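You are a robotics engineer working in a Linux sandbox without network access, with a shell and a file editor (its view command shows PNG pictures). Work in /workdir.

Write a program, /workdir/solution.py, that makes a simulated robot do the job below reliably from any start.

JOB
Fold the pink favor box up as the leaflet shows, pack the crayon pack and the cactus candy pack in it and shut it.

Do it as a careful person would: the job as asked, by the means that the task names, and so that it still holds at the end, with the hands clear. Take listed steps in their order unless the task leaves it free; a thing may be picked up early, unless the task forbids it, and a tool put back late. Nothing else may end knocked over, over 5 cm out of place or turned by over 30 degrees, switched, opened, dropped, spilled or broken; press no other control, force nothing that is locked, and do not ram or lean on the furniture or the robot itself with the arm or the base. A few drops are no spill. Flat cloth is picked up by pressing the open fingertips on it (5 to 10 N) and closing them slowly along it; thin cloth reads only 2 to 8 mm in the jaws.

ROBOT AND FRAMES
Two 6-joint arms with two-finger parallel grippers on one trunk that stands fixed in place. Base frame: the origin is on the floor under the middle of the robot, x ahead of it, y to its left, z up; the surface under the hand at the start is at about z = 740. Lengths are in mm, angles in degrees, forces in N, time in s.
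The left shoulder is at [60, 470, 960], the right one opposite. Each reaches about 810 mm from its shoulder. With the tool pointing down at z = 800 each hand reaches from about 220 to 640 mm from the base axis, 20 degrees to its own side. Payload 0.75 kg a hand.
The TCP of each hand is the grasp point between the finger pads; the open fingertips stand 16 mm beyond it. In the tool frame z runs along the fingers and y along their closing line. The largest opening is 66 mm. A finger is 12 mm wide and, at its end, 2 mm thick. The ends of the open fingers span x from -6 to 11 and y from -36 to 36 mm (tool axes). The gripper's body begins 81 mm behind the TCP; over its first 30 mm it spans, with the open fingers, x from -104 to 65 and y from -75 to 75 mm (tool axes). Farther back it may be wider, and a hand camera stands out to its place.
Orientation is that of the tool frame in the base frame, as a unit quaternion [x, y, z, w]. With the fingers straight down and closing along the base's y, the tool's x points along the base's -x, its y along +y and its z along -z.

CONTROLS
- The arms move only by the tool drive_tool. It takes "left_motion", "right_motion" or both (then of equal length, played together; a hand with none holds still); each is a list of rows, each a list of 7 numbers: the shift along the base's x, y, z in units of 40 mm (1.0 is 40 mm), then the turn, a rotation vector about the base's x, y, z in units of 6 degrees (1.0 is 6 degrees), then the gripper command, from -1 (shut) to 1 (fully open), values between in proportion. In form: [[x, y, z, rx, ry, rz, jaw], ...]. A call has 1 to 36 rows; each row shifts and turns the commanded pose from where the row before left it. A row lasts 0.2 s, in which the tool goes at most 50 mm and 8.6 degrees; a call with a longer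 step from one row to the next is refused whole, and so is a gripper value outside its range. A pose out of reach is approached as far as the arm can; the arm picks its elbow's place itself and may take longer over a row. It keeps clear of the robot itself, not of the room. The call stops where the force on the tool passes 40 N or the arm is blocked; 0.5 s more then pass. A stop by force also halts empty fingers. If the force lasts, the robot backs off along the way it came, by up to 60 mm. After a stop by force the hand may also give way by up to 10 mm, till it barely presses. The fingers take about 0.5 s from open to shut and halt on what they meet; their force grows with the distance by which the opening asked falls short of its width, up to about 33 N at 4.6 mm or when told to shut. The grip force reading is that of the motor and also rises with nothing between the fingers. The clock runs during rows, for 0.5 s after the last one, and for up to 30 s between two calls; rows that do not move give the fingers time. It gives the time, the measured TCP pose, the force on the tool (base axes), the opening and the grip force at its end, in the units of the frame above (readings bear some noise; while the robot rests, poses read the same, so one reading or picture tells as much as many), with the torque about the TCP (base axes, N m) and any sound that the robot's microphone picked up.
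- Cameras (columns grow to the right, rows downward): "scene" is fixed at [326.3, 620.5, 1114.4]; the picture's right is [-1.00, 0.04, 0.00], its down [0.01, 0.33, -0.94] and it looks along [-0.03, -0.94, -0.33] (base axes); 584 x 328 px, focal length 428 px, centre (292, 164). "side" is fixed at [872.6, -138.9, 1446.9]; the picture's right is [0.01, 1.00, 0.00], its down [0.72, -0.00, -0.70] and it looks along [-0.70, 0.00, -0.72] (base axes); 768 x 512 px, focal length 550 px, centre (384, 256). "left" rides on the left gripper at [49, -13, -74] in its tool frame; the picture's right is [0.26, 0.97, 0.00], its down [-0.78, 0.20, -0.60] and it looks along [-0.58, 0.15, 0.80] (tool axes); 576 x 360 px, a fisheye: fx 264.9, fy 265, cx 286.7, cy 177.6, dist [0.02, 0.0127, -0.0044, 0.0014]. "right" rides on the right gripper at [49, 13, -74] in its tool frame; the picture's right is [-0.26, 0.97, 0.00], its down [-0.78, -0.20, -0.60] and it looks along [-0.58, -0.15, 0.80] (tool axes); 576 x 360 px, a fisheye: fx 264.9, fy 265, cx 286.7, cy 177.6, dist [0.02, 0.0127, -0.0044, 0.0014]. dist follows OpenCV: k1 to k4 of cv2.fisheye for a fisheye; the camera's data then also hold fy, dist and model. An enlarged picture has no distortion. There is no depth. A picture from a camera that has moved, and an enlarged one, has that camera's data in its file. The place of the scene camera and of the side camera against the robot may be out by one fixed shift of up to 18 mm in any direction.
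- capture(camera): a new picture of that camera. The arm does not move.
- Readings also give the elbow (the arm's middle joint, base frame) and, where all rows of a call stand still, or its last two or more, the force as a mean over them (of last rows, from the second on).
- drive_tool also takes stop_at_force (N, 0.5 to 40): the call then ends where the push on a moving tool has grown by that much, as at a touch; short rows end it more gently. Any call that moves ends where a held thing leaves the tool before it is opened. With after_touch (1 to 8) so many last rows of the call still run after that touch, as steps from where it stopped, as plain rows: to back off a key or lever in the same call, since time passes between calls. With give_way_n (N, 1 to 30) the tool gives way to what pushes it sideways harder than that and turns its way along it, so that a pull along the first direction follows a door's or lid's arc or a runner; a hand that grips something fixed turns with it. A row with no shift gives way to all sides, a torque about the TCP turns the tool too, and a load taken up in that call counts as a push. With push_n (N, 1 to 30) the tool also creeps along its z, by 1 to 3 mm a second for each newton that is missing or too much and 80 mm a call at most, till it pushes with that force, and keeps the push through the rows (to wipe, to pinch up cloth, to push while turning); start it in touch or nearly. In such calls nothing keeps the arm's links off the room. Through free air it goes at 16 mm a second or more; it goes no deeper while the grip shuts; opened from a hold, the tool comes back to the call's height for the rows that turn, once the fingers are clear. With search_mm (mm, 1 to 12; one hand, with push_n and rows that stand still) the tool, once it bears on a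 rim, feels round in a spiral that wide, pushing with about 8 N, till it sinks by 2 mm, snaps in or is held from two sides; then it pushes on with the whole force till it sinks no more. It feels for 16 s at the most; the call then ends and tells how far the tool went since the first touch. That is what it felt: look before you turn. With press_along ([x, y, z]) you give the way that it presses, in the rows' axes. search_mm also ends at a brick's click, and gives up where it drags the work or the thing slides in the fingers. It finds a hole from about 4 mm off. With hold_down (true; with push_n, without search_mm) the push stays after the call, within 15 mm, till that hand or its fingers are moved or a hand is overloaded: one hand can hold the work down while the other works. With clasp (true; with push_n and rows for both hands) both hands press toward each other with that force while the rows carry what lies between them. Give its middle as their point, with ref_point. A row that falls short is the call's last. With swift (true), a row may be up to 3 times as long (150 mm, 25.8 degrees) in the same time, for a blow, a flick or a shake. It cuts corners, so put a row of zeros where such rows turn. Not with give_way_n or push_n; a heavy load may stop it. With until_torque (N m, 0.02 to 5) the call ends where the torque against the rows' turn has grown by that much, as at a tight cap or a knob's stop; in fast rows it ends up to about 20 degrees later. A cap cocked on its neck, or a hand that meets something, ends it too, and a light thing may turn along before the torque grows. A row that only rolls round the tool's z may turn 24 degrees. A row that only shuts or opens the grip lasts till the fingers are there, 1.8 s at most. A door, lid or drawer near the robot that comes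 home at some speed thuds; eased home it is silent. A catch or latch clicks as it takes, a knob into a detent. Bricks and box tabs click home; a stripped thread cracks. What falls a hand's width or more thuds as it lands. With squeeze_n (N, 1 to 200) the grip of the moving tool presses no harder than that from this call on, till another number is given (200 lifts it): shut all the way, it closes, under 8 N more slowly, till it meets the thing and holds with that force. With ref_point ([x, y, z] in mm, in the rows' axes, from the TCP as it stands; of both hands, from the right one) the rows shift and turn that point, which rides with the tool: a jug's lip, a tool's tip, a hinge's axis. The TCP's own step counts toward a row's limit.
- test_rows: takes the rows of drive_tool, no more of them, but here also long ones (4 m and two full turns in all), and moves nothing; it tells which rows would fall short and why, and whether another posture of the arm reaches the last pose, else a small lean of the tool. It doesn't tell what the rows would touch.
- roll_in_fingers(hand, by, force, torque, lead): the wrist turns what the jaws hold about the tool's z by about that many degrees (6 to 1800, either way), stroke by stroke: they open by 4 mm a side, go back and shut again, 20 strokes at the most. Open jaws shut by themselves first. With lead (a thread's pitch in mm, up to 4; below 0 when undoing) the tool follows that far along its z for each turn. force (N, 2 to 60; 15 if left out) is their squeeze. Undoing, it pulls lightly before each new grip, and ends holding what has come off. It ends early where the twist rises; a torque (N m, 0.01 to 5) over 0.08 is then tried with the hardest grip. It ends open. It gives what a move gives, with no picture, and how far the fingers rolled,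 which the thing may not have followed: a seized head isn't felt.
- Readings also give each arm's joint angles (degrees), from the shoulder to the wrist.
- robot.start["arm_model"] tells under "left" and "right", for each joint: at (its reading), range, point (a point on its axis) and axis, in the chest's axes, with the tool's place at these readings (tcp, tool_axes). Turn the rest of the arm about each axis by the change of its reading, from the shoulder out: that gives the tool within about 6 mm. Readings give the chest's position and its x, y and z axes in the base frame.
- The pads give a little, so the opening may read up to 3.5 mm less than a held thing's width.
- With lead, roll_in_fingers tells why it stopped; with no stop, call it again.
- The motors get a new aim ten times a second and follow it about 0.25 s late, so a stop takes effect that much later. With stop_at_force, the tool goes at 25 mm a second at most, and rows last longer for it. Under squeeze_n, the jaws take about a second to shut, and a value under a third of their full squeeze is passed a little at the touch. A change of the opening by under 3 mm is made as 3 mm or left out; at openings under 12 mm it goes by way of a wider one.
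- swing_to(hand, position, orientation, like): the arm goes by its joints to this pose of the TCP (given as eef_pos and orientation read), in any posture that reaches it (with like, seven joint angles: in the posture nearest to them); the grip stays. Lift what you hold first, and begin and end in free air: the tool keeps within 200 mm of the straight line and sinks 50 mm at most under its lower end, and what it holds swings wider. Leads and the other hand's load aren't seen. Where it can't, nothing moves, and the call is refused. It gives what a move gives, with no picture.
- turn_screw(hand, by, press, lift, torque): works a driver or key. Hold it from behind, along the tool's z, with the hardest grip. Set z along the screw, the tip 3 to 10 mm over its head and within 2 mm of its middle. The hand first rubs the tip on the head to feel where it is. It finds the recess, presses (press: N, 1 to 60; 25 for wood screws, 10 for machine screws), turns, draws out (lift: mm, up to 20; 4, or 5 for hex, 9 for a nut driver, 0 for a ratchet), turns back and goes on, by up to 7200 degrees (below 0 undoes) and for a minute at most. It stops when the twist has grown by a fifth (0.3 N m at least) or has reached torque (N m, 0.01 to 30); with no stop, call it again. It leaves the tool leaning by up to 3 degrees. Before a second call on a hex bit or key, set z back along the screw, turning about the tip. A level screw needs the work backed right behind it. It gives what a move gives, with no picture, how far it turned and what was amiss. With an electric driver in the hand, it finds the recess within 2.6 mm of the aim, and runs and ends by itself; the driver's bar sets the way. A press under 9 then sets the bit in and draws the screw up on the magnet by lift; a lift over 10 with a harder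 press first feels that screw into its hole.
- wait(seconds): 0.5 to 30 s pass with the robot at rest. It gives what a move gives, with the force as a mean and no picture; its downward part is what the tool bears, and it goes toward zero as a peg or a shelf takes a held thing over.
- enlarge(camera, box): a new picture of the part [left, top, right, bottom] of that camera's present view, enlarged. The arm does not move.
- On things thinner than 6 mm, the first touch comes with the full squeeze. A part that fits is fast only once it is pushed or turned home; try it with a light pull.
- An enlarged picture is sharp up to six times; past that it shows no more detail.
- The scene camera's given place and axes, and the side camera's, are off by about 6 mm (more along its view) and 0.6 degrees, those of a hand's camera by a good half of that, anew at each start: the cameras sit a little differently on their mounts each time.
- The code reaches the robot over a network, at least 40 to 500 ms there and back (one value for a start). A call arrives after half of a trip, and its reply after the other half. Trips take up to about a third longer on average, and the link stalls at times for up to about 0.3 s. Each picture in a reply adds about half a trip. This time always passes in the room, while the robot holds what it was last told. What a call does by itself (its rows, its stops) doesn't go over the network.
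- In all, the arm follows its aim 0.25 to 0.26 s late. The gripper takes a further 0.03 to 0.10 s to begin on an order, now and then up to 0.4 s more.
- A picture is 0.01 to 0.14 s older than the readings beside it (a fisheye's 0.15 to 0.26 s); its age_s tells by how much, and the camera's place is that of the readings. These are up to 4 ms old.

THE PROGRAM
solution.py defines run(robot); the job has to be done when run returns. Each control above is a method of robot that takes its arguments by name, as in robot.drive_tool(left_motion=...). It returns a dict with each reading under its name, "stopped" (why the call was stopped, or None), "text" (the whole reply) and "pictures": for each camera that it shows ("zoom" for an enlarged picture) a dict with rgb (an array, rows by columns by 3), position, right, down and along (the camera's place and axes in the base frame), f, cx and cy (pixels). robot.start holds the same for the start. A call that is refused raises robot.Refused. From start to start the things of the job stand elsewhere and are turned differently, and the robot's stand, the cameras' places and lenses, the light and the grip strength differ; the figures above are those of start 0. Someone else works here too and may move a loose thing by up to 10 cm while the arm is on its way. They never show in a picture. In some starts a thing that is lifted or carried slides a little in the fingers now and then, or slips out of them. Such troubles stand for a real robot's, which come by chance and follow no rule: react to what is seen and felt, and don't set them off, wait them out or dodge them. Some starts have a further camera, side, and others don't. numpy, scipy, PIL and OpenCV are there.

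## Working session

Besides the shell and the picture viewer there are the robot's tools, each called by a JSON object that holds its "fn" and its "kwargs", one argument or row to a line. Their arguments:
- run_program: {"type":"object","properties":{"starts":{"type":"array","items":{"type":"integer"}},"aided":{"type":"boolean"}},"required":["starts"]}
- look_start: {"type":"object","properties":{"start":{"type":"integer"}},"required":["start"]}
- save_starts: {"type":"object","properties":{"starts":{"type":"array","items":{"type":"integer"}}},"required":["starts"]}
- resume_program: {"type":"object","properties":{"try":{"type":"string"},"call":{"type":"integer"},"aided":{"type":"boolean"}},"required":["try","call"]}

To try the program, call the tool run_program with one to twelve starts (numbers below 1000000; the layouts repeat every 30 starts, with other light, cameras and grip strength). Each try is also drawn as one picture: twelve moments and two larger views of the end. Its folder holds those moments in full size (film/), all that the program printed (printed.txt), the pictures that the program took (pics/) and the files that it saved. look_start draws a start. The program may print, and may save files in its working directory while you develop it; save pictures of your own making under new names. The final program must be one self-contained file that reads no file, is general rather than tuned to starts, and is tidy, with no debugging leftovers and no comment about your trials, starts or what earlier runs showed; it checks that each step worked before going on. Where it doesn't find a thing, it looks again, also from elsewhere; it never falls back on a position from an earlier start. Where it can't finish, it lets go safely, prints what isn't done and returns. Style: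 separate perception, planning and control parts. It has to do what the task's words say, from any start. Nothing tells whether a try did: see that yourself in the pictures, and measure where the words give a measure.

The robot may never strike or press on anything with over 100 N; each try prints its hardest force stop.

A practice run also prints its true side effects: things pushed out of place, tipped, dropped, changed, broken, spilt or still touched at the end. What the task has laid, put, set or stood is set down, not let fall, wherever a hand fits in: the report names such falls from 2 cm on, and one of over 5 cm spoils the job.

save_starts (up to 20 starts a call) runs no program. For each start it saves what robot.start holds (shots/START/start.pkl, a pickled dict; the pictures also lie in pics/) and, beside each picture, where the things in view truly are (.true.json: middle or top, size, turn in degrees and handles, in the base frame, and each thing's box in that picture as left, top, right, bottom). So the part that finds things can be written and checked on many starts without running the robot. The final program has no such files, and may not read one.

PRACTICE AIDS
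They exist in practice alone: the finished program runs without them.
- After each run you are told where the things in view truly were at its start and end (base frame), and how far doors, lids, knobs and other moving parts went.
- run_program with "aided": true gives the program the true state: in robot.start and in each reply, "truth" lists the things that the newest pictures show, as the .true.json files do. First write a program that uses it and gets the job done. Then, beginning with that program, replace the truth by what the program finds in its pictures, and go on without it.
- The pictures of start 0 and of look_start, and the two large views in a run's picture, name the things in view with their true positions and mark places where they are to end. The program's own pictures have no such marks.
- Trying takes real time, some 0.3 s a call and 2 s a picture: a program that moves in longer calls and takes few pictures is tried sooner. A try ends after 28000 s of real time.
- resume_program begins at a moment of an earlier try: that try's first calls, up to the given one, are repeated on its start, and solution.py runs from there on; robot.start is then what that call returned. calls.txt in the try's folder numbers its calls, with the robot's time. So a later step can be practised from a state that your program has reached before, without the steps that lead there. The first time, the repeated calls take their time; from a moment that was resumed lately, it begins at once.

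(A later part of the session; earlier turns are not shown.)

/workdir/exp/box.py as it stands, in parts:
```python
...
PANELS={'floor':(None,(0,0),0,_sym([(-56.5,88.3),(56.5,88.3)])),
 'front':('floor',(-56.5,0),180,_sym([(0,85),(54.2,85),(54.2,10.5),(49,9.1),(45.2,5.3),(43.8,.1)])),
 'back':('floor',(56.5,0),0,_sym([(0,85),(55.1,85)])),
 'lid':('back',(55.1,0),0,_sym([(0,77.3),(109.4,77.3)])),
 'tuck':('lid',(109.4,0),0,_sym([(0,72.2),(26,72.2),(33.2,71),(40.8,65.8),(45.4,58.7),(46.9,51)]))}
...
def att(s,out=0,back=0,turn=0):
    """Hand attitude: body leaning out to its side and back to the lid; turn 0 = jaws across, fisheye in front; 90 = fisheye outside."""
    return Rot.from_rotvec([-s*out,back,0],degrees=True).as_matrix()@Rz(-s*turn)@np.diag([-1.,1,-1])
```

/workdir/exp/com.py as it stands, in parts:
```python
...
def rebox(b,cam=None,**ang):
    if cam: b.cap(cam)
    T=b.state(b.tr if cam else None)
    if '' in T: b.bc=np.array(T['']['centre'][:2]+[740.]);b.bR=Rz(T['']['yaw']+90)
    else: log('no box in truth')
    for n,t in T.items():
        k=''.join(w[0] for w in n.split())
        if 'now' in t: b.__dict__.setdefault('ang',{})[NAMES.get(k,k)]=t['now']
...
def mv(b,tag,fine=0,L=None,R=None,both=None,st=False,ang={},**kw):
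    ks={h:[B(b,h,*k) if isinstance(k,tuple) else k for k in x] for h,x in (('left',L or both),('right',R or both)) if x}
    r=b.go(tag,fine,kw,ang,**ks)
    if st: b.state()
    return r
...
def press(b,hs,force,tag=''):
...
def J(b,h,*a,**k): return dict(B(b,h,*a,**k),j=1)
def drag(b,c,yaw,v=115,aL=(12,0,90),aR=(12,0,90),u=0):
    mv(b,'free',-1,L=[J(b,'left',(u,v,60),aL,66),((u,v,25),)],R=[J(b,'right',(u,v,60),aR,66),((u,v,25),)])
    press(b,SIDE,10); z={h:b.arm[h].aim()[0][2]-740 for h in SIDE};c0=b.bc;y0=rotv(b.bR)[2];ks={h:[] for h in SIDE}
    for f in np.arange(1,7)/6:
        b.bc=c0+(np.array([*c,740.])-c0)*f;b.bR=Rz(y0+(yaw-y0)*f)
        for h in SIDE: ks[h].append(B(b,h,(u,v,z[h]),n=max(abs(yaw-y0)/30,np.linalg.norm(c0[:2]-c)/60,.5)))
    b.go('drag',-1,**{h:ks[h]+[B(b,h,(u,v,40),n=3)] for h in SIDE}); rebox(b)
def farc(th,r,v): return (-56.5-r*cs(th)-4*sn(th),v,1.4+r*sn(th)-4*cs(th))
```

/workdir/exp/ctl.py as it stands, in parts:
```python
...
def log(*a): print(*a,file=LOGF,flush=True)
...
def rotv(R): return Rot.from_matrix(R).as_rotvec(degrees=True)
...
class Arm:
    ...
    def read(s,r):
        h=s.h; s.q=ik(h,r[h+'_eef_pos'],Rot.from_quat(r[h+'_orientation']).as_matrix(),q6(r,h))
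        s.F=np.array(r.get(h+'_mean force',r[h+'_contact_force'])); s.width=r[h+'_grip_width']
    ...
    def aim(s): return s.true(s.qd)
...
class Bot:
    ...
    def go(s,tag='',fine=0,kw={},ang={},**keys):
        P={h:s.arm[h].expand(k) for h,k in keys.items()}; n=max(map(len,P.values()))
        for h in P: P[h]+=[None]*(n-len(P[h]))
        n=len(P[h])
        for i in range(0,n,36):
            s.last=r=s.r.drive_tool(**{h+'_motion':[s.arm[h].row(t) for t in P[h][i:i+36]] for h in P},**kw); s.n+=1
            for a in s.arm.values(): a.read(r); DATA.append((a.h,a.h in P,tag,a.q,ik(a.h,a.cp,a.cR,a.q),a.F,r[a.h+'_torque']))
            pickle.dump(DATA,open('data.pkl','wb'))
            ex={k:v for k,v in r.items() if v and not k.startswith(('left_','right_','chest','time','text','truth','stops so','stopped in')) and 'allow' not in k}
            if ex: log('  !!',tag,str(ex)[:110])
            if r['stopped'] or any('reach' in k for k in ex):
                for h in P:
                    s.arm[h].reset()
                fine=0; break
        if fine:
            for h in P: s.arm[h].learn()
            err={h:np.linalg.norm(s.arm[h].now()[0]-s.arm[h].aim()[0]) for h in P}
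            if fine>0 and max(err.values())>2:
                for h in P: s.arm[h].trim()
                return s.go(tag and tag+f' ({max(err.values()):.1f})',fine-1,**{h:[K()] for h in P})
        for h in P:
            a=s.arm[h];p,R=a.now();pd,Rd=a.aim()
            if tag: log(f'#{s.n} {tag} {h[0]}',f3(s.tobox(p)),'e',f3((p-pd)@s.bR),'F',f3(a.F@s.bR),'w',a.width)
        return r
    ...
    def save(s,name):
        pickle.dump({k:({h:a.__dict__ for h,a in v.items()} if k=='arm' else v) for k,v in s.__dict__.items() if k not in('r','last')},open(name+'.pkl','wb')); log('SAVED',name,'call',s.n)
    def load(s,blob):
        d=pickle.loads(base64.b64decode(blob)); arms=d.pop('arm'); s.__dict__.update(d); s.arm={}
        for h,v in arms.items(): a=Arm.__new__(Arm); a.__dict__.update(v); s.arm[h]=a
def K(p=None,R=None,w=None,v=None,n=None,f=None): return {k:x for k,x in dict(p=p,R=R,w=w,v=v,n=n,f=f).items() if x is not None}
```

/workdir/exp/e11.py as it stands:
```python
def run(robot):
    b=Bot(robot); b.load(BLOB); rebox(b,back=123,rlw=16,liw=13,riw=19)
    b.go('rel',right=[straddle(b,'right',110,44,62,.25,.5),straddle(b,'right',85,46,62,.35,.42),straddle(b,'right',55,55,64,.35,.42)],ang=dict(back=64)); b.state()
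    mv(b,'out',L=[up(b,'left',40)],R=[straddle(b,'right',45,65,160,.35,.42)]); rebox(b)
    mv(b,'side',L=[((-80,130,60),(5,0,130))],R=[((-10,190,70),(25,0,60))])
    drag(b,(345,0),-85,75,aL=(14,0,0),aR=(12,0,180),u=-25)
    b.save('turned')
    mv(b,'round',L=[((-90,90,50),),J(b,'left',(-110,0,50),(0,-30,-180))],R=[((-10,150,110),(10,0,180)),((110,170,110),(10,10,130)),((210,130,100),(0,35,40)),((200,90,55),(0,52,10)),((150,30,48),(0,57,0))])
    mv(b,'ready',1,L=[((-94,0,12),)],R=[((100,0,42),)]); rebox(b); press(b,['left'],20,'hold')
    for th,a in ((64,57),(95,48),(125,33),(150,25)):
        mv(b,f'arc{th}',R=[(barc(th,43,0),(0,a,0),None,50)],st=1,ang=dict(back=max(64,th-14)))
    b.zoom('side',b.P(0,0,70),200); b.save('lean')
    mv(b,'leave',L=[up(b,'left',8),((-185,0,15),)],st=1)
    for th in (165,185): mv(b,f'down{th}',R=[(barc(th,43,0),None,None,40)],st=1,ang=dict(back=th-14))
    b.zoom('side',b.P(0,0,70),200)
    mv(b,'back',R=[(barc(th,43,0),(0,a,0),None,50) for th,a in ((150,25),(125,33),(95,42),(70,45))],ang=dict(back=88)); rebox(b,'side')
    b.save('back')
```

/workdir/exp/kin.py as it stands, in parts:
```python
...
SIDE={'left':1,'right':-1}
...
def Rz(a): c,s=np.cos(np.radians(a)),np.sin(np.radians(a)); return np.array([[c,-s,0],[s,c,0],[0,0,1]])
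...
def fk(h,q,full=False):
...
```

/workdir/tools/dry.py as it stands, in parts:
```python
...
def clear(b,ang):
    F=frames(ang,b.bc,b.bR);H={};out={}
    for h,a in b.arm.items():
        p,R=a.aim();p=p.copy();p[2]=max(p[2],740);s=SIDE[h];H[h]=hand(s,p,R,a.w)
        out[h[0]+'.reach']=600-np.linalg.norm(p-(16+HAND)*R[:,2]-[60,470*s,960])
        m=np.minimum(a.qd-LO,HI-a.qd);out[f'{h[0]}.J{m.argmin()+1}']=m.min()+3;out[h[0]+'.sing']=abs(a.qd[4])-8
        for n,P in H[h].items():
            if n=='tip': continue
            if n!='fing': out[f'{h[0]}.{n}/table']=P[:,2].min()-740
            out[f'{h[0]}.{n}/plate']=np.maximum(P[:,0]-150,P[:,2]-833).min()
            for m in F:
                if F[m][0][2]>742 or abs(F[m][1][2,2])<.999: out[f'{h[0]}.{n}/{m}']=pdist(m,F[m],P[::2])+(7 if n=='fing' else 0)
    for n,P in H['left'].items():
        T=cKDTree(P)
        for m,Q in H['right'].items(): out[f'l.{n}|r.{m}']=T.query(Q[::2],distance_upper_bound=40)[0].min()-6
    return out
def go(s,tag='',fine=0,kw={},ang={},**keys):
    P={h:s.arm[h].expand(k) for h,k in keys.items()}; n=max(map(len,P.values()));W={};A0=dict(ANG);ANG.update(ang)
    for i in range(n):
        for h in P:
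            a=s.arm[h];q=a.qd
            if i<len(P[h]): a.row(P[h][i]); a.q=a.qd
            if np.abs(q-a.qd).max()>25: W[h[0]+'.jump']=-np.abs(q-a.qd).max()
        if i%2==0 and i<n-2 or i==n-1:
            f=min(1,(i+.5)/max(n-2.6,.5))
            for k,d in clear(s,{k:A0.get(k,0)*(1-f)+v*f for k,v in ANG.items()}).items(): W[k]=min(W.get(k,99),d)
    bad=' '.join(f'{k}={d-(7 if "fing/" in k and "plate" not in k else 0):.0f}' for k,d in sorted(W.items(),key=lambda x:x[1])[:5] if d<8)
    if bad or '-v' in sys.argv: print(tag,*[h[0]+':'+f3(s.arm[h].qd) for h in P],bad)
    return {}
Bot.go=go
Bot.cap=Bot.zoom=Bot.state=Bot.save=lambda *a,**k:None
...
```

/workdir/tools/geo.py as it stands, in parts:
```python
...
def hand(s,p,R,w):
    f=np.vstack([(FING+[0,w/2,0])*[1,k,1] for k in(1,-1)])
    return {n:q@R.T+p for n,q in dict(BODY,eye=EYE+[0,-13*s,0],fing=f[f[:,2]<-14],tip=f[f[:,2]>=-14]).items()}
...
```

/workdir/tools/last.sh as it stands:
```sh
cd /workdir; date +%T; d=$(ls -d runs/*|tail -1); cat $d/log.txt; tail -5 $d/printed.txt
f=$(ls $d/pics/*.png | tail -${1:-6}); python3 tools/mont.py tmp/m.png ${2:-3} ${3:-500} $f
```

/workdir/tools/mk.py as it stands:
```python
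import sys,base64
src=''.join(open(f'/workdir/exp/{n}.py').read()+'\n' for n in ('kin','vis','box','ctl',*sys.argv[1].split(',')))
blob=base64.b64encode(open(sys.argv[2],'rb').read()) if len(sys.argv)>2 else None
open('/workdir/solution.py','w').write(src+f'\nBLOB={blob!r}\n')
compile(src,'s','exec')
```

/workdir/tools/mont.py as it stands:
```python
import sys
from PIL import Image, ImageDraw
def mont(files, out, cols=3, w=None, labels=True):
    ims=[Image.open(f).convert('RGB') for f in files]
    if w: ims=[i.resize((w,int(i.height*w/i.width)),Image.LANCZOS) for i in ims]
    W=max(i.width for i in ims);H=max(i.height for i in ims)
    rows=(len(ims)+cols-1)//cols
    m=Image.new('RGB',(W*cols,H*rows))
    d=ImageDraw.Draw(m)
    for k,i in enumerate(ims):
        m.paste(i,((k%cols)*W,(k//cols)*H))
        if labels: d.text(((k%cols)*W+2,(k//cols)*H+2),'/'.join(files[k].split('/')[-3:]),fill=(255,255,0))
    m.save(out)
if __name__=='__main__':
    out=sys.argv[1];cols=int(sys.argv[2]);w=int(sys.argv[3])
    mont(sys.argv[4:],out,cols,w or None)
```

{"fn": "resume_program", "kwargs": {
  "try": "020_start19",
  "call": 71,
  "aided": true
}}

```text
start 19: the program ran to its end; ended at 184 s after 24 calls; force stops 0; side effects: none; picture: runs/021_start19/film.png
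truly, at the start (base frame, mm): pink favor box middle [346.0, -62.0, 741.0], turned -110.0 degrees; crayon pack middle [344.0, 274.0, 749.0], turned 87.0 degrees; pink favor box inside top [349.0, -63.0, 743.0], turned -110.0 degrees; cactus candy pack middle [588.0, -273.0, 750.0], turned 172.0 degrees; pink favor box left inner wall middle [408.0, 104.0, 741.0], turned to 0.0 degrees (shut 90.0, open 0.0); pink favor box left wall top middle [397.0, 76.0, 741.0], turned to 0.0 degrees (shut 90.0, open 0.0); pink favor box left outer wall middle [386.0, 47.0, 741.0], turned to -0.0 degrees (shut 90.0, open 0.0); pink favor box left front ear middle [307.0, 70.0, 741.0], turned to -0.0 degrees (shut 90.0, open 0.0); pink favor box left back ear middle [462.0, 12.0, 741.0], turned to 0.0 degrees (shut 90.0, open 0.0); pink favor box right outer wall middle [305.0, -170.0, 741.0], turned to -0.0 degrees (shut 90.0, open 0.0); pink favor box right wall top middle [294.0, -199.0, 741.0], turned to 0.0 degrees (shut 90.0, open 0.0); pink favor box right back ear middle [385.0, -194.0, 741.0], turned to 0.0 degrees (shut 90.0, open 0.0); pink favor box right inner wall middle [284.0, -228.0, 741.0], turned to 0.0 degrees (shut 90.0, open 0.0); pink favor box right front ear middle [230.0, -136.0, 741.0], turned to -0.0 degrees (shut 90.0, open 0.0); pink favor box back wall middle [425.0, -91.0, 741.0], turned to -0.0 degrees (shut 90.0, open 0.0); pink favor box front wall middle [267.0, -32.0, 741.0], turned to 0.0 degrees (shut 90.0, open 0.0)
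truly, at the end (base frame, mm): pink favor box middle [253.0, 42.0, 742.0], turned -128.0 degrees; crayon pack middle [344.0, 277.0, 749.0], turned 87.0 degrees; pink favor box inside top [256.0, 40.0, 743.0], turned -128.0 degrees; cactus candy pack middle [586.0, -267.0, 750.0], turned 171.0 degrees; pink favor box front wall middle [188.0, 94.0, 742.0], turned to 0.1 degrees (shut 90.0, open 0.0); pink favor box lid middle [340.0, -27.0, 837.0], turned to 1.1 degrees (shut 90.0, open 0.0); pink favor box back wall middle [308.0, -2.0, 765.0], turned to 59.6 degrees (shut 90.0, open 0.0); pink favor box left outer wall middle [325.0, 133.0, 742.0], turned to 0.0 degrees (shut 90.0, open 0.0); pink favor box tuck flap middle [370.0, -51.0, 906.0], turned to -0.0 degrees (shut 90.0, open 0.0); pink favor box left front ear middle [257.0, 179.0, 742.0], turned to 0.0 degrees (shut 90.0, open 0.0); pink favor box left lid wing middle [401.0, 49.0, 838.0], turned to 0.1 degrees (shut 90.0, open 0.0); pink favor box left back ear middle [376.0, 85.0, 764.0], turned to 0.0 degrees (shut 90.0, open 0.0); pink favor box left wall top middle [344.0, 157.0, 742.0], turned to 2.3 degrees (shut 90.0, open 0.0); pink favor box right lid wing middle [277.0, -100.0, 841.0], turned to 16.6 degrees (shut 90.0, open 0.0); pink favor box right outer wall middle [181.0, -49.0, 742.0], turned to -0.0 degrees (shut 90.0, open 0.0); pink favor box right front ear middle [120.0, 8.0, 742.0], turned to 0.2 degrees (shut 90.0, open 0.0)
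truly, parts that move: pink favor box left inner wall turns from 90 (shut) to 0 (open) degrees: 0 at the start, 0 to 13.4 on the way, 13.4 at the end; pink favor box left wall top turns from 90 (shut) to 0 (open) degrees: 0 at the start, 0 to 2.3 on the way, 2.3 at the end; pink favor box left outer wall turns from 90 (shut) to 0 (open) degrees: -0 at the start, -0 to 0.1 on the way, 0 at the end; pink favor box left front ear turns from 90 (shut) to 0 (open) degrees: -0 at the start, -0 to -0 on the way, 0 at the end; pink favor box left back ear turns from 90 (shut) to 0 (open) degrees: 0 at the start, 0 to 0 on the way, 0 at the end; pink favor box right outer wall turns from 90 (shut) to 0 (open) degrees: -0 at the start, -0 to 0.1 on the way, -0 at the end; pink favor box right wall top turns from 90 (shut) to 0 (open) degrees: 0 at the start, -0.4 to 0.1 on the way, 0.1 at the end; pink favor box right back ear turns from 90 (shut) to 0 (open) degrees: 0 at the start, 0 to 0.2 on the way, 0.2 at the end
```

```bash
sh /workdir/tools/last.sh 3 3 500
```

```text
13:25:19
     312,-23,741,0,0 bw=123 l=-1 riw=19 rlw=17
#72 rel r 61,-65,63 e -2,-0,-2 F -9,-4,5 w 65.5
     311,-24,741,0,0 bw=59 l=-1 riw=19 rlw=17
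#73 out l -97,-31,31 e 0,2,-6 F 2,0,-5 w 64.7
#73 out r 80,-157,70 e 0,2,1 F 6,4,-7 w 65.5
     311,-23,742,0,0 bw=59 l=-1 riw=19 rlw=17
#74 side l -80,131,61 e -0,1,1 F 4,-9,-4 w 64.7
#74 side r -8,-188,74 e 2,2,4 F 8,3,-5 w 65.5
#75 free l -24,76,25 e 1,1,0 F 1,-2,4 w 64.7
#75 free r -24,-75,26 e 1,-0,1 F 1,1,4 w 65.5
  !! drag {'right hand out of reach, approached as far as the arm can': "row 11 (row 11: the arm would meet the robot's 
#77 drag l -49,31,4 e 0,0,0 F -11,-11,12 w 64.1
#77 drag r 38,-82,7 e 0,0,0 F 12,-1,15 w 65.2
     337,-19,742,-39,0 bw=55 liw=13 lwt=2 riw=19
SAVED turned call 77
#79 round l -110,9,43 e 0,9,-7 F -5,6,4 w 64.7
#79 round r 142,-34,40 e -8,-4,-8 F -6,-15,7 w 65.5
  !! ready {'left hand out of reach, approached as far as the arm can': "row 1 (row 1: the arm would meet the robot's bod
#80 ready l -110,9,43 e 0,0,0 F -6,5,6 w 64.7
#80 ready r 135,-28,39 e 0,0,0 F -3,-13,8 w 65.5
     340,-16,741,-41,0 bw=55 rlw=17
  !! hold {'left hand out of reach, approached as far as the arm can': "row 1 (row 1: the arm would meet the robot's bod
#81 hold l -110,0,43 e 0,0,0 F -5,5,5 w 64.7
  !! hold {'left hand out of reach, approached as far as the arm can': "row 1 (row 1: the arm would meet the robot's bod
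#82 hold l -110,0,43 e 0,0,0 F -6,5,6 w 64.7
  !! hold {'left hand out of reach, approached as far as the arm can': "row 1 (row 1: the arm would meet the robot's bod
#83 hold l -110,0,43 e 0,0,0 F -6,4,6 w 64.7
  !! hold {'left hand out of reach, approached as far as the arm can': "row 1 (row 1: the arm would meet the robot's bod
#84 hold l -109,0,43 e 0,0,0 F -6,4,6 w 64.7
#85 arc64 r 77,4,36 e -2,4,-2 F 1,-1,1 w 65.5
     329,-3,742,-37,0 bw=60 rlw=17
#86 arc95 r 54,3,40 e -3,3,-5 F 5,16,-6 w 65.5
     304,15,742,-36,0 bw=63 rlw=17
#87 arc125 r 32,3,35 e -3,3,-4 F 2,16,-5 w 65.5
     275,33,742,-34,0 bw=68 l=1 rlw=17
#88 arc150 r 20,3,23 e -1,3,-4 F 0,16,-6 w 65.5
     259,40,742,-38,0 bw=71 lwt=2 l=1 rlw=17
SAVED lean call 89
  !! leave {'left hand out of reach, approached as far as the arm can': "row 2 (row 2: the arm would meet the robot's bod
#90 leave l -119,1,45 e 0,0,0 F 11,-3,-4 w 64.7
     259,40,742,-38,0 bw=71 lwt=2 l=1 rlw=17
#91 down165 r 14,3,16 e -2,3,-0 F 1,-3,4 w 65.5
     254,42,742,-38,0 bw=70 lwt=2 l=1 rlw=17
#92 down185 r 11,0,-0 e -2,0,-2 F -0,-13,4 w 65.5
     253,42,742,-38,0 bw=69 lwt=2 l=1 rlw=17
#94 back r 71,3,39 e -4,3,-2 F -5,-15,4 w 65.5
     253,42,742,-38,0 bw=60 lwt=2 l=1 rlw=17
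SAVED back call 95
```

View /workdir/tmp/m.png

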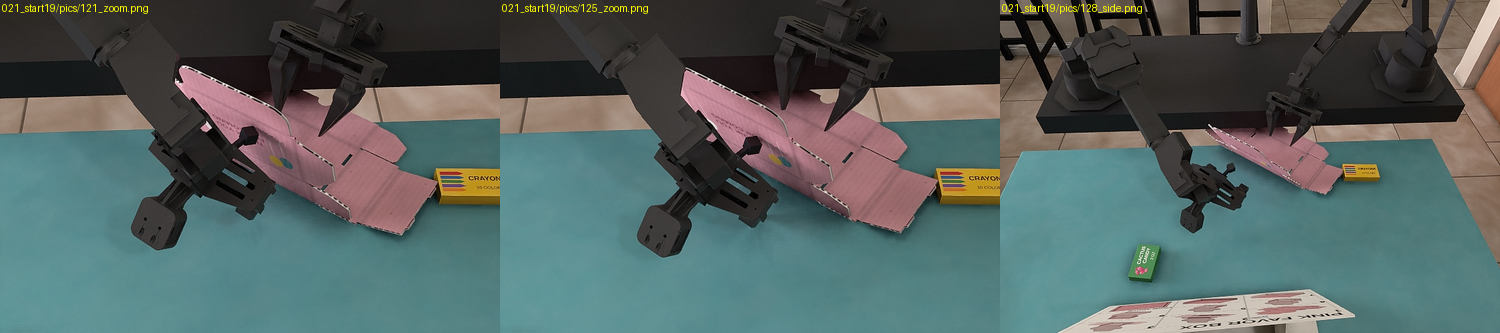

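```bash
cd /workdir; cat > tmp/a.py <<'E'
exec(open('/workdir/tools/geo.py').read())
import pickle
D=pickle.load(open('/workdir/runs/021_start19/data.pkl','rb'))
for h,m,tag,q,qc,F,T in D:
    if (tag=='drag' and h=='right') or (tag in('round','leave') and h=='left'):
        for qq in (q,):
            p,R=fk(h,qq);H=hand(SIDE[h],p+16*R[:,2],R,66)
            for n,P in H.items():
                d=np.hypot(np.maximum(P[:,0]-150,0),np.maximum(P[:,2]-833,0));i=d.argmin()
                if d[i]<45: print(tag,h,n,round(d[i]),P[i])
E
python3 tmp/a.py; sed -n '75,80p' runs/021_start19/calls.txt | cut -c1-300
cat > exp/e12.py <<'E'
def run(robot):
    b=Bot(robot); h='left'; a=b.arm[h]; p0,R0=fk(h,a.q); out=[]
    for A in ((0,0,0),(0,0,90),(0,0,-170),(0,-25,90),(0,-30,0),(0,-15,-170),(40,0,0)):
        R=att(1,*A)
        for z in (745,790):
            t=np.array([380,60,z])-16*R[:,2]; rows=[];Rp=R0
            for f in (.5,1):
                Rn=att(1,A[0]*f,A[1]*f,(A[2]%360)*f);rows.append([0,0,0,*(rotv(Rn@Rp.T)/6),1]);Rp=Rn
            rows.append([*((t-p0)/40),0,0,0,1]);rows+=[[-.2,0,0,0,0,0,1]]*32
            r=robot.test_rows(left_motion=[[float(x) for x in w] for w in rows]); log(A,z,r['text'][:260].replace('\n',' '))
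E
python3 tools/mk.py com,e12
```

```text
drag right rail 23 [172. -89. 842.]
drag right d405 20 [156.  -7. 852.]
drag right fing 44 [194. -76. 805.]
round left rail 22 [160.  46. 853.]
round left d405 0 [149. 154. 830.]
round left wrist 38 [171.  98. 865.]
round left fing 24 [174.  54. 834.]
round left rail 22 [160.  45. 853.]
round left d405 0 [149. 153. 830.]
round left wrist 38 [170.  98. 865.]
round left fing 24 [174.  54. 834.]
leave left rail 22 [154.  49. 855.]
leave left d405 0 [148. 166. 832.]
leave left wrist 35 [170. 105. 862.]
leave left fing 18 [168.  58. 836.]
75 150.8 s drive_tool
76 152.7 s drive_tool
77 155.5 s drive_tool
78 163.4 s drive_tool
79 164.4 s drive_tool
80 165.2 s drive_tool
```

{"fn": "run_program", "kwargs": {
  "starts": [19],
  "aided": true
}}

```text
start 19: the program ran to its end; ended at 2 s after 14 calls; force stops 0; side effects: none; picture: runs/022_start19/film.png
truly, at the start (base frame, mm): pink favor box middle [346.0, -62.0, 741.0], turned -110.0 degrees; crayon pack middle [344.0, 274.0, 749.0], turned 87.0 degrees; pink favor box inside top [349.0, -63.0, 743.0], turned -110.0 degrees; cactus candy pack middle [588.0, -273.0, 750.0], turned 172.0 degrees; pink favor box left inner wall middle [408.0, 104.0, 741.0], turned to 0.0 degrees (shut 90.0, open 0.0); pink favor box left wall top middle [397.0, 76.0, 741.0], turned to 0.0 degrees (shut 90.0, open 0.0); pink favor box left outer wall middle [386.0, 47.0, 741.0], turned to -0.0 degrees (shut 90.0, open 0.0); pink favor box left front ear middle [307.0, 70.0, 741.0], turned to -0.0 degrees (shut 90.0, open 0.0); pink favor box left back ear middle [462.0, 12.0, 741.0], turned to 0.0 degrees (shut 90.0, open 0.0); pink favor box right outer wall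 middle [305.0, -170.0, 741.0], turned to -0.0 degrees (shut 90.0, open 0.0); pink favor box right wall top middle [294.0, -199.0, 741.0], turned to 0.0 degrees (shut 90.0, open 0.0); pink favor box right back ear middle [385.0, -194.0, 741.0], turned to 0.0 degrees (shut 90.0, open 0.0); pink favor box right inner wall middle [284.0, -228.0, 741.0], turned to 0.0 degrees (shut 90.0, open 0.0); pink favor box right front ear middle [230.0, -136.0, 741.0], turned to -0.0 degrees (shut 90.0, open 0.0); pink favor box back wall middle [425.0, -91.0, 741.0], turned to -0.0 degrees (shut 90.0, open 0.0); pink favor box front wall middle [267.0, -32.0, 741.0], turned to 0.0 degrees (shut 90.0, open 0.0)
truly, at the end (base frame, mm): pink favor box middle [346.0, -62.0, 741.0], turned -110.0 degrees; crayon pack middle [344.0, 274.0, 749.0], turned 87.0 degrees; pink favor box inside top [349.0, -63.0, 743.0], turned -110.0 degrees; cactus candy pack middle [588.0, -273.0, 750.0], turned 172.0 degrees; pink favor box left inner wall middle [408.0, 104.0, 741.0], turned to 0.0 degrees (shut 90.0, open 0.0); pink favor box left wall top middle [397.0, 76.0, 741.0], turned to 0.0 degrees (shut 90.0, open 0.0); pink favor box left outer wall middle [386.0, 47.0, 741.0], turned to -0.0 degrees (shut 90.0, open 0.0); pink favor box left front ear middle [307.0, 70.0, 741.0], turned to -0.0 degrees (shut 90.0, open 0.0); pink favor box left back ear middle [462.0, 12.0, 741.0], turned to 0.0 degrees (shut 90.0, open 0.0); pink favor box right outer wall middle [305.0, -170.0, 741.0], turned to -0.0 degrees (shut 90.0, open 0.0); pink favor box right wall top middle [294.0, -199.0, 741.0], turned to 0.0 degrees (shut 90.0, open 0.0); pink favor box right back ear middle [385.0, -194.0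, 741.0], turned to 0.0 degrees (shut 90.0, open 0.0); pink favor box right inner wall middle [284.0, -228.0, 741.0], turned to 0.0 degrees (shut 90.0, open 0.0); pink favor box right front ear middle [230.0, -136.0, 741.0], turned to -0.0 degrees (shut 90.0, open 0.0); pink favor box back wall middle [425.0, -91.0, 741.0], turned to -0.0 degrees (shut 90.0, open 0.0); pink favor box front wall middle [267.0, -32.0, 741.0], turned to 0.0 degrees (shut 90.0, open 0.0)
truly, parts that move: pink favor box left inner wall turns from 90 (shut) to 0 (open) degrees: 0 at the start, 0 to 0 on the way, 0 at the end; pink favor box left wall top turns from 90 (shut) to 0 (open) degrees: 0 at the start, 0 to 0 on the way, 0 at the end; pink favor box left outer wall turns from 90 (shut) to 0 (open) degrees: -0 at the start, -0 to -0 on the way, -0 at the end; pink favor box left front ear turns from 90 (shut) to 0 (open) degrees: -0 at the start, -0 to -0 on the way, -0 at the end; pink favor box left back ear turns from 90 (shut) to 0 (open) degrees: 0 at the start, 0 to 0 on the way, 0 at the end; pink favor box right outer wall turns from 90 (shut) to 0 (open) degrees: -0 at the start, -0 to -0 on the way, -0 at the end; pink favor box right wall top turns from 90 (shut) to 0 (open) degrees: 0 at the start, 0 to 0 on the way, 0 at the end; pink favor box right back ear turns from 90 (shut) to 0 (open) degrees: 0 at the start, 0 to 0 on the way, 0 at the end
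```

```bash
cd /workdir; d=$(ls -d runs/*|tail -1); head -1 $d/log.txt; cut -c1-90 $d/log.txt; tail -3 $d/printed.txt
```

```text
(0, 0, 0) 745 left hand would fall short: row 25, 26, 27, 28, 29, 30, 31, 32, 33, 34, 35 (row 25: the arm would meet the robot's body; short by 3.0 mm and 0.0 degrees; no clear posture reaches the last pose from here)
(0, 0, 0) 745 left hand would fall short: row 25, 26, 27, 28, 29, 30, 31, 32, 33, 34, 35 (
(0, 0, 0) 790 left hand would fall short: row 27, 28, 29, 30, 31, 32, 33, 34, 35 (row 27: 
(0, 0, 90) 745 left hand would fall short: row 22, 23, 24, 25, 26, 27, 28, 29, 30, 31, 32,
(0, 0, 90) 790 left hand would fall short: row 23, 24, 25, 26, 27, 28, 29, 30, 31, 32, 33,
(0, 0, -170) 745 left hand would fall short: row 25, 26, 27, 28, 29, 30, 31, 32, 33, 34, 3
(0, 0, -170) 790 left hand would fall short: row 26, 27, 28, 29, 30, 31, 32, 33, 34, 35 (r
(0, -25, 90) 745 left hand would fall short: row 15, 16, 17, 18, 19, 20, 21, 22, 23, 24, 2
(0, -25, 90) 790 left hand would fall short: row 19, 20, 21, 22, 23, 24, 25, 26, 27, 28, 2
(0, -30, 0) 745 left hand would fall short: row 16, 17, 18, 19, 20, 21, 22, 23, 24, 25, 26
(0, -30, 0) 790 left hand would fall short: row 23, 24, 25, 26, 27, 28, 29, 30, 31, 32, 33
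(0, -15, -170) 745 left hand would fall short: row 17, 18, 19, 23, 24, 25, 26, 27, 28, 29,
(0, -15, -170) 790 left hand would fall short: row 24, 25, 26, 27, 28, 29, 30, 31, 32, 33,
(40, 0, 0) 745 left hand would fall short: row 21, 22, 23, 24, 25, 26, 27, 28, 29, 30, 31,
(40, 0, 0) 790 left hand would fall short: row 26, 27, 28, 29, 30, 31, 32, 33, 34, 35 (row
```

```bash
cd /workdir; cat > tmp/a.py <<'E'
exec(open('/workdir/tools/geo.py').read())
import re
for l in open('/workdir/runs/022_start19/log.txt'):
    A=eval(l[:l.index(')')+1]);z=int(l.split(') ')[1].split()[0]);n=int(re.search(r'\(row (\d+)',l)[1]);sh=float(re.search(r'short by ([\d.]+)',l)[1])
    x=380-8*(n-3)+sh;R=att(1,*A);H=hand(1,np.array([x,60,z]),R,66);o=[]
    for k,P in H.items():
        d=np.hypot(np.maximum(P[:,0]-150,0),np.maximum(P[:,2]-833,0));i=d.argmin()
        if d[i]<50: o.append(f'{k} {d[i]:.0f} {P[i][::2]}')
    print(A,z,n,sh,'x',x,*o)
E
python3 tmp/a.py
```

```text
(0, 0, 0) 745 25 3.0 x 207.0 rail 36 [178. 855.] wrist 48 [189. 861.] eye 1 [151. 833.] fing 30 [180. 813.] tip 46 [196. 757.]
(0, 0, 0) 790 27 6.0 x 194.0 eye 45 [144. 878.] fing 23 [172. 840.] tip 33 [183. 802.]
(0, 0, 90) 745 22 9.0 x 237.0 rail 12 [162. 832.] fing 28 [178. 813.] tip 47 [197. 757.]
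(0, 0, 90) 790 23 7.0 x 227.0 rail 44 [152. 877.] fing 23 [172. 840.] tip 37 [187. 802.]
(0, 0, -170) 745 25 10.0 x 214.0 rail 28 [167. 855.] d405 18 [116. 851.] wrist 25 [172. 845.] fing 27 [177. 813.]
(0, 0, -170) 790 26 5.0 x 201.0 rail 47 [166. 877.] fing 22 [171. 840.] tip 38 [188. 802.]
(0, -25, 90) 745 15 9.0 x 293.0 rail 26 [176. 818.]
(0, -25, 90) 790 19 7.0 x 259.0 rail 6 [154. 837.] fing 22 [170. 841.]
(0, -30, 0) 745 16 8.0 x 284.0 eye 29 [179. 800.]
(0, -30, 0) 790 23 5.0 x 225.0 rail 27 [165. 856.] wrist 48 [151. 881.] eye 5 [133. 838.] fing 18 [168. 835.]
(0, -15, -170) 745 17 6.0 x 274.0 rail 50 [198. 844.] d405 0 [149. 821.]
(0, -15, -170) 790 24 4.0 x 216.0 rail 34 [160. 865.] d405 32 [ 85. 865.] wrist 43 [150. 876.] fing 18 [165. 843.]
(40, 0, 0) 745 21 7.0 x 243.0 eye 29 [179. 831.]
(40, 0, 0) 790 26 11.0 x 207.0 rail 28 [178. 830.] wrist 45 [189. 856.] eye 26 [151. 859.] fing 30 [180. 814.] tip 46 [196. 777.]
```

```bash
cd /workdir
python3 - <<'E'
p='/workdir/tools/dry.py';s=open(p).read()
s=s.replace("np.maximum(P[:,0]-150,P[:,2]-833).min()","np.hypot(np.maximum(P[:,0]-150,0),np.maximum(P[:,2]-833,0)).min()-32")
s=s.replace("    return {}\nBot.go","    return {'stopped':None}\nBot.go").replace("if d<8)","if d<8 and not(tag=='drag' and k.split('/')[-1] in PANELS))")
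open(p,'w').write(s)
p='/workdir/exp/ctl.py';s=open(p).read()
s=s.replace("            if r['stopped'] or any(","            if any('reach' in k for k in ex): raise SystemExit\n            if r['stopped'] or any(").replace("[:110]","[:200]")
open(p,'w').write(s)
p='/workdir/exp/e11.py';s=open(p).read()
i=s.index("    mv(b,'side'");j=s.index("    mv(b,'ready'")
s=s[:i]+"""    mv(b,'side',L=[((-50,150,70),(5,0,130))],R=[((-10,190,70),(25,0,60))])
    mv(b,'turn',L=[J(b,'left',(-45,150,70),(15,0,-90))],R=[J(b,'right',(-10,150,70),(0,0,180))])
    drag(b,(340,30),-85,((-42,78),(-5,50)),aL=(15,0,-90),aR=(0,0,180))
    b.save('turned')
    mv(b,'round',L=[((-130,70,50),),J(b,'left',(-130,40,50),(0,-30,-180)),((-110,0,50),)],R=[((-5,50,220),),J(b,'right',(240,0,230),(0,30,0)),((235,0,48),(0,57,0))])
"""+s[j:]
open(p,'w').write(s)
p='/workdir/exp/com.py';s=open(p).read()
s=s.replace("def drag(b,c,yaw,v=115,aL=(12,0,90),aR=(12,0,90),u=0):","def drag(b,c,yaw,at,aL=(12,0,90),aR=(12,0,90)):\n    at=dict(zip(SIDE,at));l,r=at.values()")
s=s.replace("L=[J(b,'left',(u,v,60),aL,66),((u,v,25),)],R=[J(b,'right',(u,v,60),aR,66),((u,v,25),)]","L=[J(b,'left',(*l,60),aL,66),((*l,25),)],R=[J(b,'right',(*r,60),aR,66),((*r,25),)]").replace("(u,v,z[h])","(*at[h],z[h])").replace("(u,v,40)","(*at[h],40)")
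open(p,'w').write(s)
E
python3 tools/mk.py com,e11 runs/020_start19/lean.pkl; python3 tools/dry.py | cut -c1-170
```

```text
rel r:28,44,97,78,65,-99 l.d405/plate=-19 l.wrist/plate=-7 l.rail/plate=1 r.rail/rlw=4 l.fing/plate=5
out l:73,49,63,2,67,-110 r:16,41,102,70,71,-95 l.d405/plate=-19 l.wrist/plate=-7 l.rail/plate=1 l.fing/plate=5
side l:58,17,114,5,43,-78 r:35,9,133,45,27,-65 l.fing/plate=7
round l:40,20,123,58,24,81 r:15,31,127,86,52,25 r.jump=-351 r.J6=3
arc64 r:38,38,113,102,41,34 r.eye/lid=-1 r.eye/tuck=1 r.fing/lid=0
arc95 r:43,35,107,87,32,53 r.eye/lid=1 r.eye/tuck=3 r.fing/lid=-1 r.fing/back=0
arc125 r:50,37,96,48,29,96 r.fing/lid=-1 r.fing/back=0
arc150 r:53,41,87,30,33,116 r.fing/lid=-1
```

```bash
cd /workdir; sed -i "s/J(b,'right',(240,0,230),(0,30,0)),((235,0,48),(0,57,0))/J(b,'right',(150,0,230),(0,0,0)),((235,0,120),(-15,30,0)),((235,0,48),(0,57,0))/" exp/e11.py
python3 tools/mk.py com,e11 runs/020_start19/lean.pkl; python3 tools/dry.py -v| cut -c1-170 | grep -E "round|drag|free"
```

```text
free l:59,29,107,16,31,135 r:58,37,91,2,50,-125 
drag l:43,53,55,13,80,42 r:65,50,62,2,65,-32 
round l:40,20,123,58,24,81 r:15,31,127,86,52,25 r.jump=-354 r.J6=1
```

```bash
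cd /workdir; sed -i "s/((235,0,120),(-15,30,0))/((235,0,120),(15,30,0))/" exp/e11.py
python3 tools/mk.py com,e11 runs/020_start19/lean.pkl; python3 tools/dry.py -v| cut -c1-170 | grep -E "round"
```

```text
round l:40,20,123,58,24,81 r:15,31,127,86,52,25 r.jump=-25 r.J6=1
```

{"fn": "resume_program", "kwargs": {
  "try": "020_start19",
  "call": 71,
  "aided": true
}}

```text
start 19: the program ran to its end; ended at 168 s after 9 calls; force stops 0; side effects: none; picture: runs/023_start19/film.png
truly, at the start (base frame, mm): pink favor box middle [346.0, -62.0, 741.0], turned -110.0 degrees; crayon pack middle [344.0, 274.0, 749.0], turned 87.0 degrees; pink favor box inside top [349.0, -63.0, 743.0], turned -110.0 degrees; cactus candy pack middle [588.0, -273.0, 750.0], turned 172.0 degrees; pink favor box left inner wall middle [408.0, 104.0, 741.0], turned to 0.0 degrees (shut 90.0, open 0.0); pink favor box left wall top middle [397.0, 76.0, 741.0], turned to 0.0 degrees (shut 90.0, open 0.0); pink favor box left outer wall middle [386.0, 47.0, 741.0], turned to -0.0 degrees (shut 90.0, open 0.0); pink favor box left front ear middle [307.0, 70.0, 741.0], turned to -0.0 degrees (shut 90.0, open 0.0); pink favor box left back ear middle [462.0, 12.0, 741.0], turned to 0.0 degrees (shut 90.0, open 0.0); pink favor box right outer wall middle [305.0, -170.0, 741.0], turned to -0.0 degrees (shut 90.0, open 0.0); pink favor box right wall top middle [294.0, -199.0, 741.0], turned to 0.0 degrees (shut 90.0, open 0.0); pink favor box right back ear middle [385.0, -194.0, 741.0], turned to 0.0 degrees (shut 90.0, open 0.0); pink favor box right inner wall middle [284.0, -228.0, 741.0], turned to 0.0 degrees (shut 90.0, open 0.0); pink favor box right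 front ear middle [230.0, -136.0, 741.0], turned to -0.0 degrees (shut 90.0, open 0.0); pink favor box back wall middle [425.0, -91.0, 741.0], turned to -0.0 degrees (shut 90.0, open 0.0); pink favor box front wall middle [267.0, -32.0, 741.0], turned to 0.0 degrees (shut 90.0, open 0.0)
truly, at the end (base frame, mm): pink favor box middle [346.0, 27.0, 741.0], turned -119.0 degrees; crayon pack middle [344.0, 274.0, 749.0], turned 87.0 degrees; pink favor box inside top [350.0, 25.0, 743.0], turned -119.0 degrees; cactus candy pack middle [588.0, -273.0, 750.0], turned 172.0 degrees; pink favor box left front ear middle [326.0, 163.0, 742.0], turned to 0.0 degrees (shut 90.0, open 0.0); pink favor box front wall middle [273.0, 67.0, 742.0], turned to 0.0 degrees (shut 90.0, open 0.0); pink favor box left outer wall middle [402.0, 128.0, 742.0], turned to 0.0 degrees (shut 90.0, open 0.0); pink favor box left wall top middle [416.0, 155.0, 742.0], turned to 2.2 degrees (shut 90.0, open 0.0); pink favor box left inner wall middle [431.0, 181.0, 749.0], turned to 13.4 degrees (shut 90.0, open 0.0); pink favor box left back ear middle [462.0, 88.0, 762.0], turned to 0.0 degrees (shut 90.0, open 0.0); pink favor box right lid wing middle [406.0, -116.0, 832.0], turned to 16.6 degrees (shut 90.0, open 0.0); pink favor box back wall middle [411.0, -9.0, 763.0], turned to 51.8 degrees (shut 90.0, open 0.0); pink favor box lid middle [456.0, -33.0, 828.0], turned to -0.4 degrees (shut 90.0, open 0.0); pink favor box tuck flap middle [499.0, -57.0, 889.0], turned to -0.0 degrees (shut 90.0, open 0.0); pink favor box right front ear middle [221.0, -30.0, 742.0], turned to 0.0 degrees (shut 90.0, open 0.0); pink favor box left lid wing middle [503.0, 51.0, 829.0], turned to 0.1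 degrees (shut 90.0, open 0.0)
truly, parts that move: pink favor box left inner wall turns from 90 (shut) to 0 (open) degrees: 0 at the start, 0 to 13.4 on the way, 13.4 at the end; pink favor box left wall top turns from 90 (shut) to 0 (open) degrees: 0 at the start, 0 to 2.2 on the way, 2.2 at the end; pink favor box left outer wall turns from 90 (shut) to 0 (open) degrees: -0 at the start, -0 to 0.1 on the way, 0 at the end; pink favor box left front ear turns from 90 (shut) to 0 (open) degrees: -0 at the start, -0 to -0 on the way, 0 at the end; pink favor box left back ear turns from 90 (shut) to 0 (open) degrees: 0 at the start, 0 to 0 on the way, 0 at the end; pink favor box right outer wall turns from 90 (shut) to 0 (open) degrees: -0 at the start, -0 to 0.1 on the way, 0.1 at the end; pink favor box right wall top turns from 90 (shut) to 0 (open) degrees: 0 at the start, -0.4 to 0 on the way, -0.4 at the end; pink favor box right back ear turns from 90 (shut) to 0 (open) degrees: 0 at the start, 0 to 0.2 on the way, 0.2 at the end
```

```bash
sh /workdir/tools/last.sh 3 3 500
```

```text
13:34:21
     312,-23,741,0,0 bw=123 l=-1 riw=19 rlw=17
#72 rel r 61,-65,63 e -2,-0,-2 F -9,-4,5 w 65.5
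     311,-24,741,0,0 bw=59 l=-1 riw=19 rlw=17
#73 out l -97,-31,32 e 0,2,-5 F 1,1,-5 w 64.7
#73 out r 80,-157,70 e 1,2,1 F 8,4,-8 w 65.5
     311,-23,742,0,0 bw=59 l=-1 riw=19 rlw=17
#74 side l -51,150,71 e -1,0,1 F 5,-9,-4 w 64.7
#74 side r -8,-188,75 e 2,2,5 F 8,3,-6 w 65.5
#75 turn l -43,151,71 e 2,1,1 F 3,-6,-4 w 64.7
#75 turn r -11,-151,70 e -1,-1,-0 F -5,-7,1 w 65.5
#76 free l -43,81,25 e -1,3,-0 F -2,4,4 w 64.7
#76 free r -4,-50,28 e 1,0,3 F 1,2,4 w 65.5
#79 drag l -42,78,35 e -0,-0,-5 F 5,5,-6 w 64.7
#79 drag r -2,-50,35 e 3,-0,-5 F 2,-2,-7 w 65.5
     346,27,741,-29,0 bw=52 liw=13 lwt=2
SAVED turned call 79
  !! round {'left hand out of reach, approached as far as the arm can': 'row 19 (row 19: joint 6 at its end (1 is at the shoulder); short by 14.0 mm and 6.0 degrees)'}
```

View /workdir/tmp/m.png

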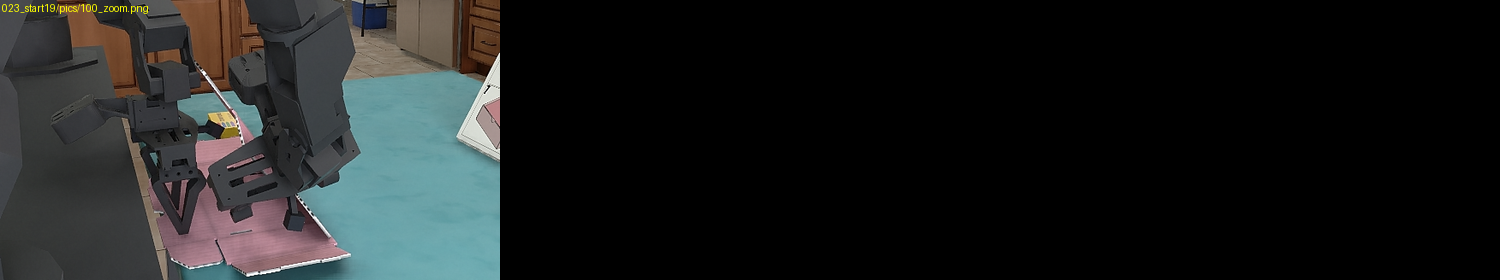

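```bash
cd /workdir
python3 - <<'E'
p='/workdir/exp/com.py';s=open(p).read()
i=s.index("def drag(");j=s.index("def farc")
s=s[:i]+'''def drag(b,c,yaw,at):
    at=dict(zip(SIDE,at))
    b.go('',-1,**{h:[dict(K(b.P(*at[h],65),att(SIDE[h],6,0,0),0),j=1),K(b.P(*at[h],15))] for h in SIDE})
    press(b,SIDE,10); z={h:b.arm[h].aim()[0][2]-740 for h in SIDE};c0=b.bc;y0=rotv(b.bR)[2];ks={h:[] for h in SIDE}
    for f in np.arange(1,7)/6:
        b.bc=c0+(np.array([*c,740.])-c0)*f;b.bR=Rz(y0+(yaw-y0)*f)
        for h in SIDE: ks[h].append(K(b.P(*at[h],z[h]),n=max(abs(yaw-y0)/30,np.linalg.norm(c0[:2]-c)/60,.5)))
    b.go('drag',-1,**{h:ks[h]+[K(b.P(*at[h],40),n=3)] for h in SIDE}); rebox(b)
    assert abs(rotv(b.bR)[2]-yaw)<15
'''+s[j:]
open(p,'w').write(s)
p='/workdir/exp/e11.py';s=open(p).read()
i=s.index("    mv(b,'side'");j=s.index("    b.save('turned')")
s=s[:i]+"""    mv(b,'',L=[((-60,140,70),(5,0,130))],R=[((-20,190,70),(25,0,40))])
    drag(b,(345,30),-88,((-80,110),(-20,-125)))
"""+s[j:]
s=s.replace("R=[((-5,50,220),)","R=[((-20,80,220),(0,0,90))").replace("((-130,70,50),)","((-130,70,50),(0,0,-90))").replace("(150,0,230),(0,0,0)),((235,0,120),(15,30,0))","(150,0,230),(10,0,15)),((235,0,120),(20,30,10))")
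open(p,'w').write(s)
E
python3 tools/mk.py com,e11 runs/020_start19/lean.pkl; python3 tools/dry.py | cut -c1-170
```

```text
rel r:28,44,97,78,65,-99 l.d405/plate=-19 l.wrist/plate=-7 l.rail/plate=1 r.rail/rlw=4 l.fing/plate=5
out l:73,49,63,2,67,-110 r:16,41,102,70,71,-95 l.d405/plate=-19 l.wrist/plate=-7 l.rail/plate=1 l.fing/plate=5
 l:60,18,114,5,43,-75 r:36,8,135,46,26,-45 l.fing/plate=6
 l:64,27,111,6,35,57 r:53,26,115,8,32,45 l.eye/plate=-7
press l:64,29,111,6,33,57 l.eye/plate=-15
press r:53,28,115,8,30,45 l.eye/plate=-15 r.d405/rlw=7
drag l:40,42,76,7,57,34 r:72,43,75,4,53,68 r.eye/plate=-26 l.eye/plate=-9
round l:49,28,100,2,50,47 r:16,29,131,91,51,22 r.jump=-40 r.sing=4 r.reach=5
arc64 r:39,37,114,107,40,32 r.eye/lid=-1 r.eye/tuck=1 r.fing/lid=0
arc95 r:44,35,109,91,30,52 r.eye/lid=1 r.eye/tuck=3 r.fing/lid=-1 r.fing/back=0
arc125 r:50,36,97,48,27,99 r.fing/lid=-1 r.fing/back=0
arc150 r:53,40,87,29,32,119 l.rail/lid=-1 l.wrist/tuck=-1 l.d405/tuck=-1 l.rail/tuck=-0 l.wrist/lid=3
leave l:42,25,115,2,38,40 l.rail/tuck=-1 l.rail/lid=-1 l.wrist/tuck=-1 l.d405/tuck=-1 l.eye/tuck=6
down165 r:54,42,86,29,32,119 l.rail/tuck=-0
back r:43,33,110,86,29,55 l.rail/tuck=-1
```

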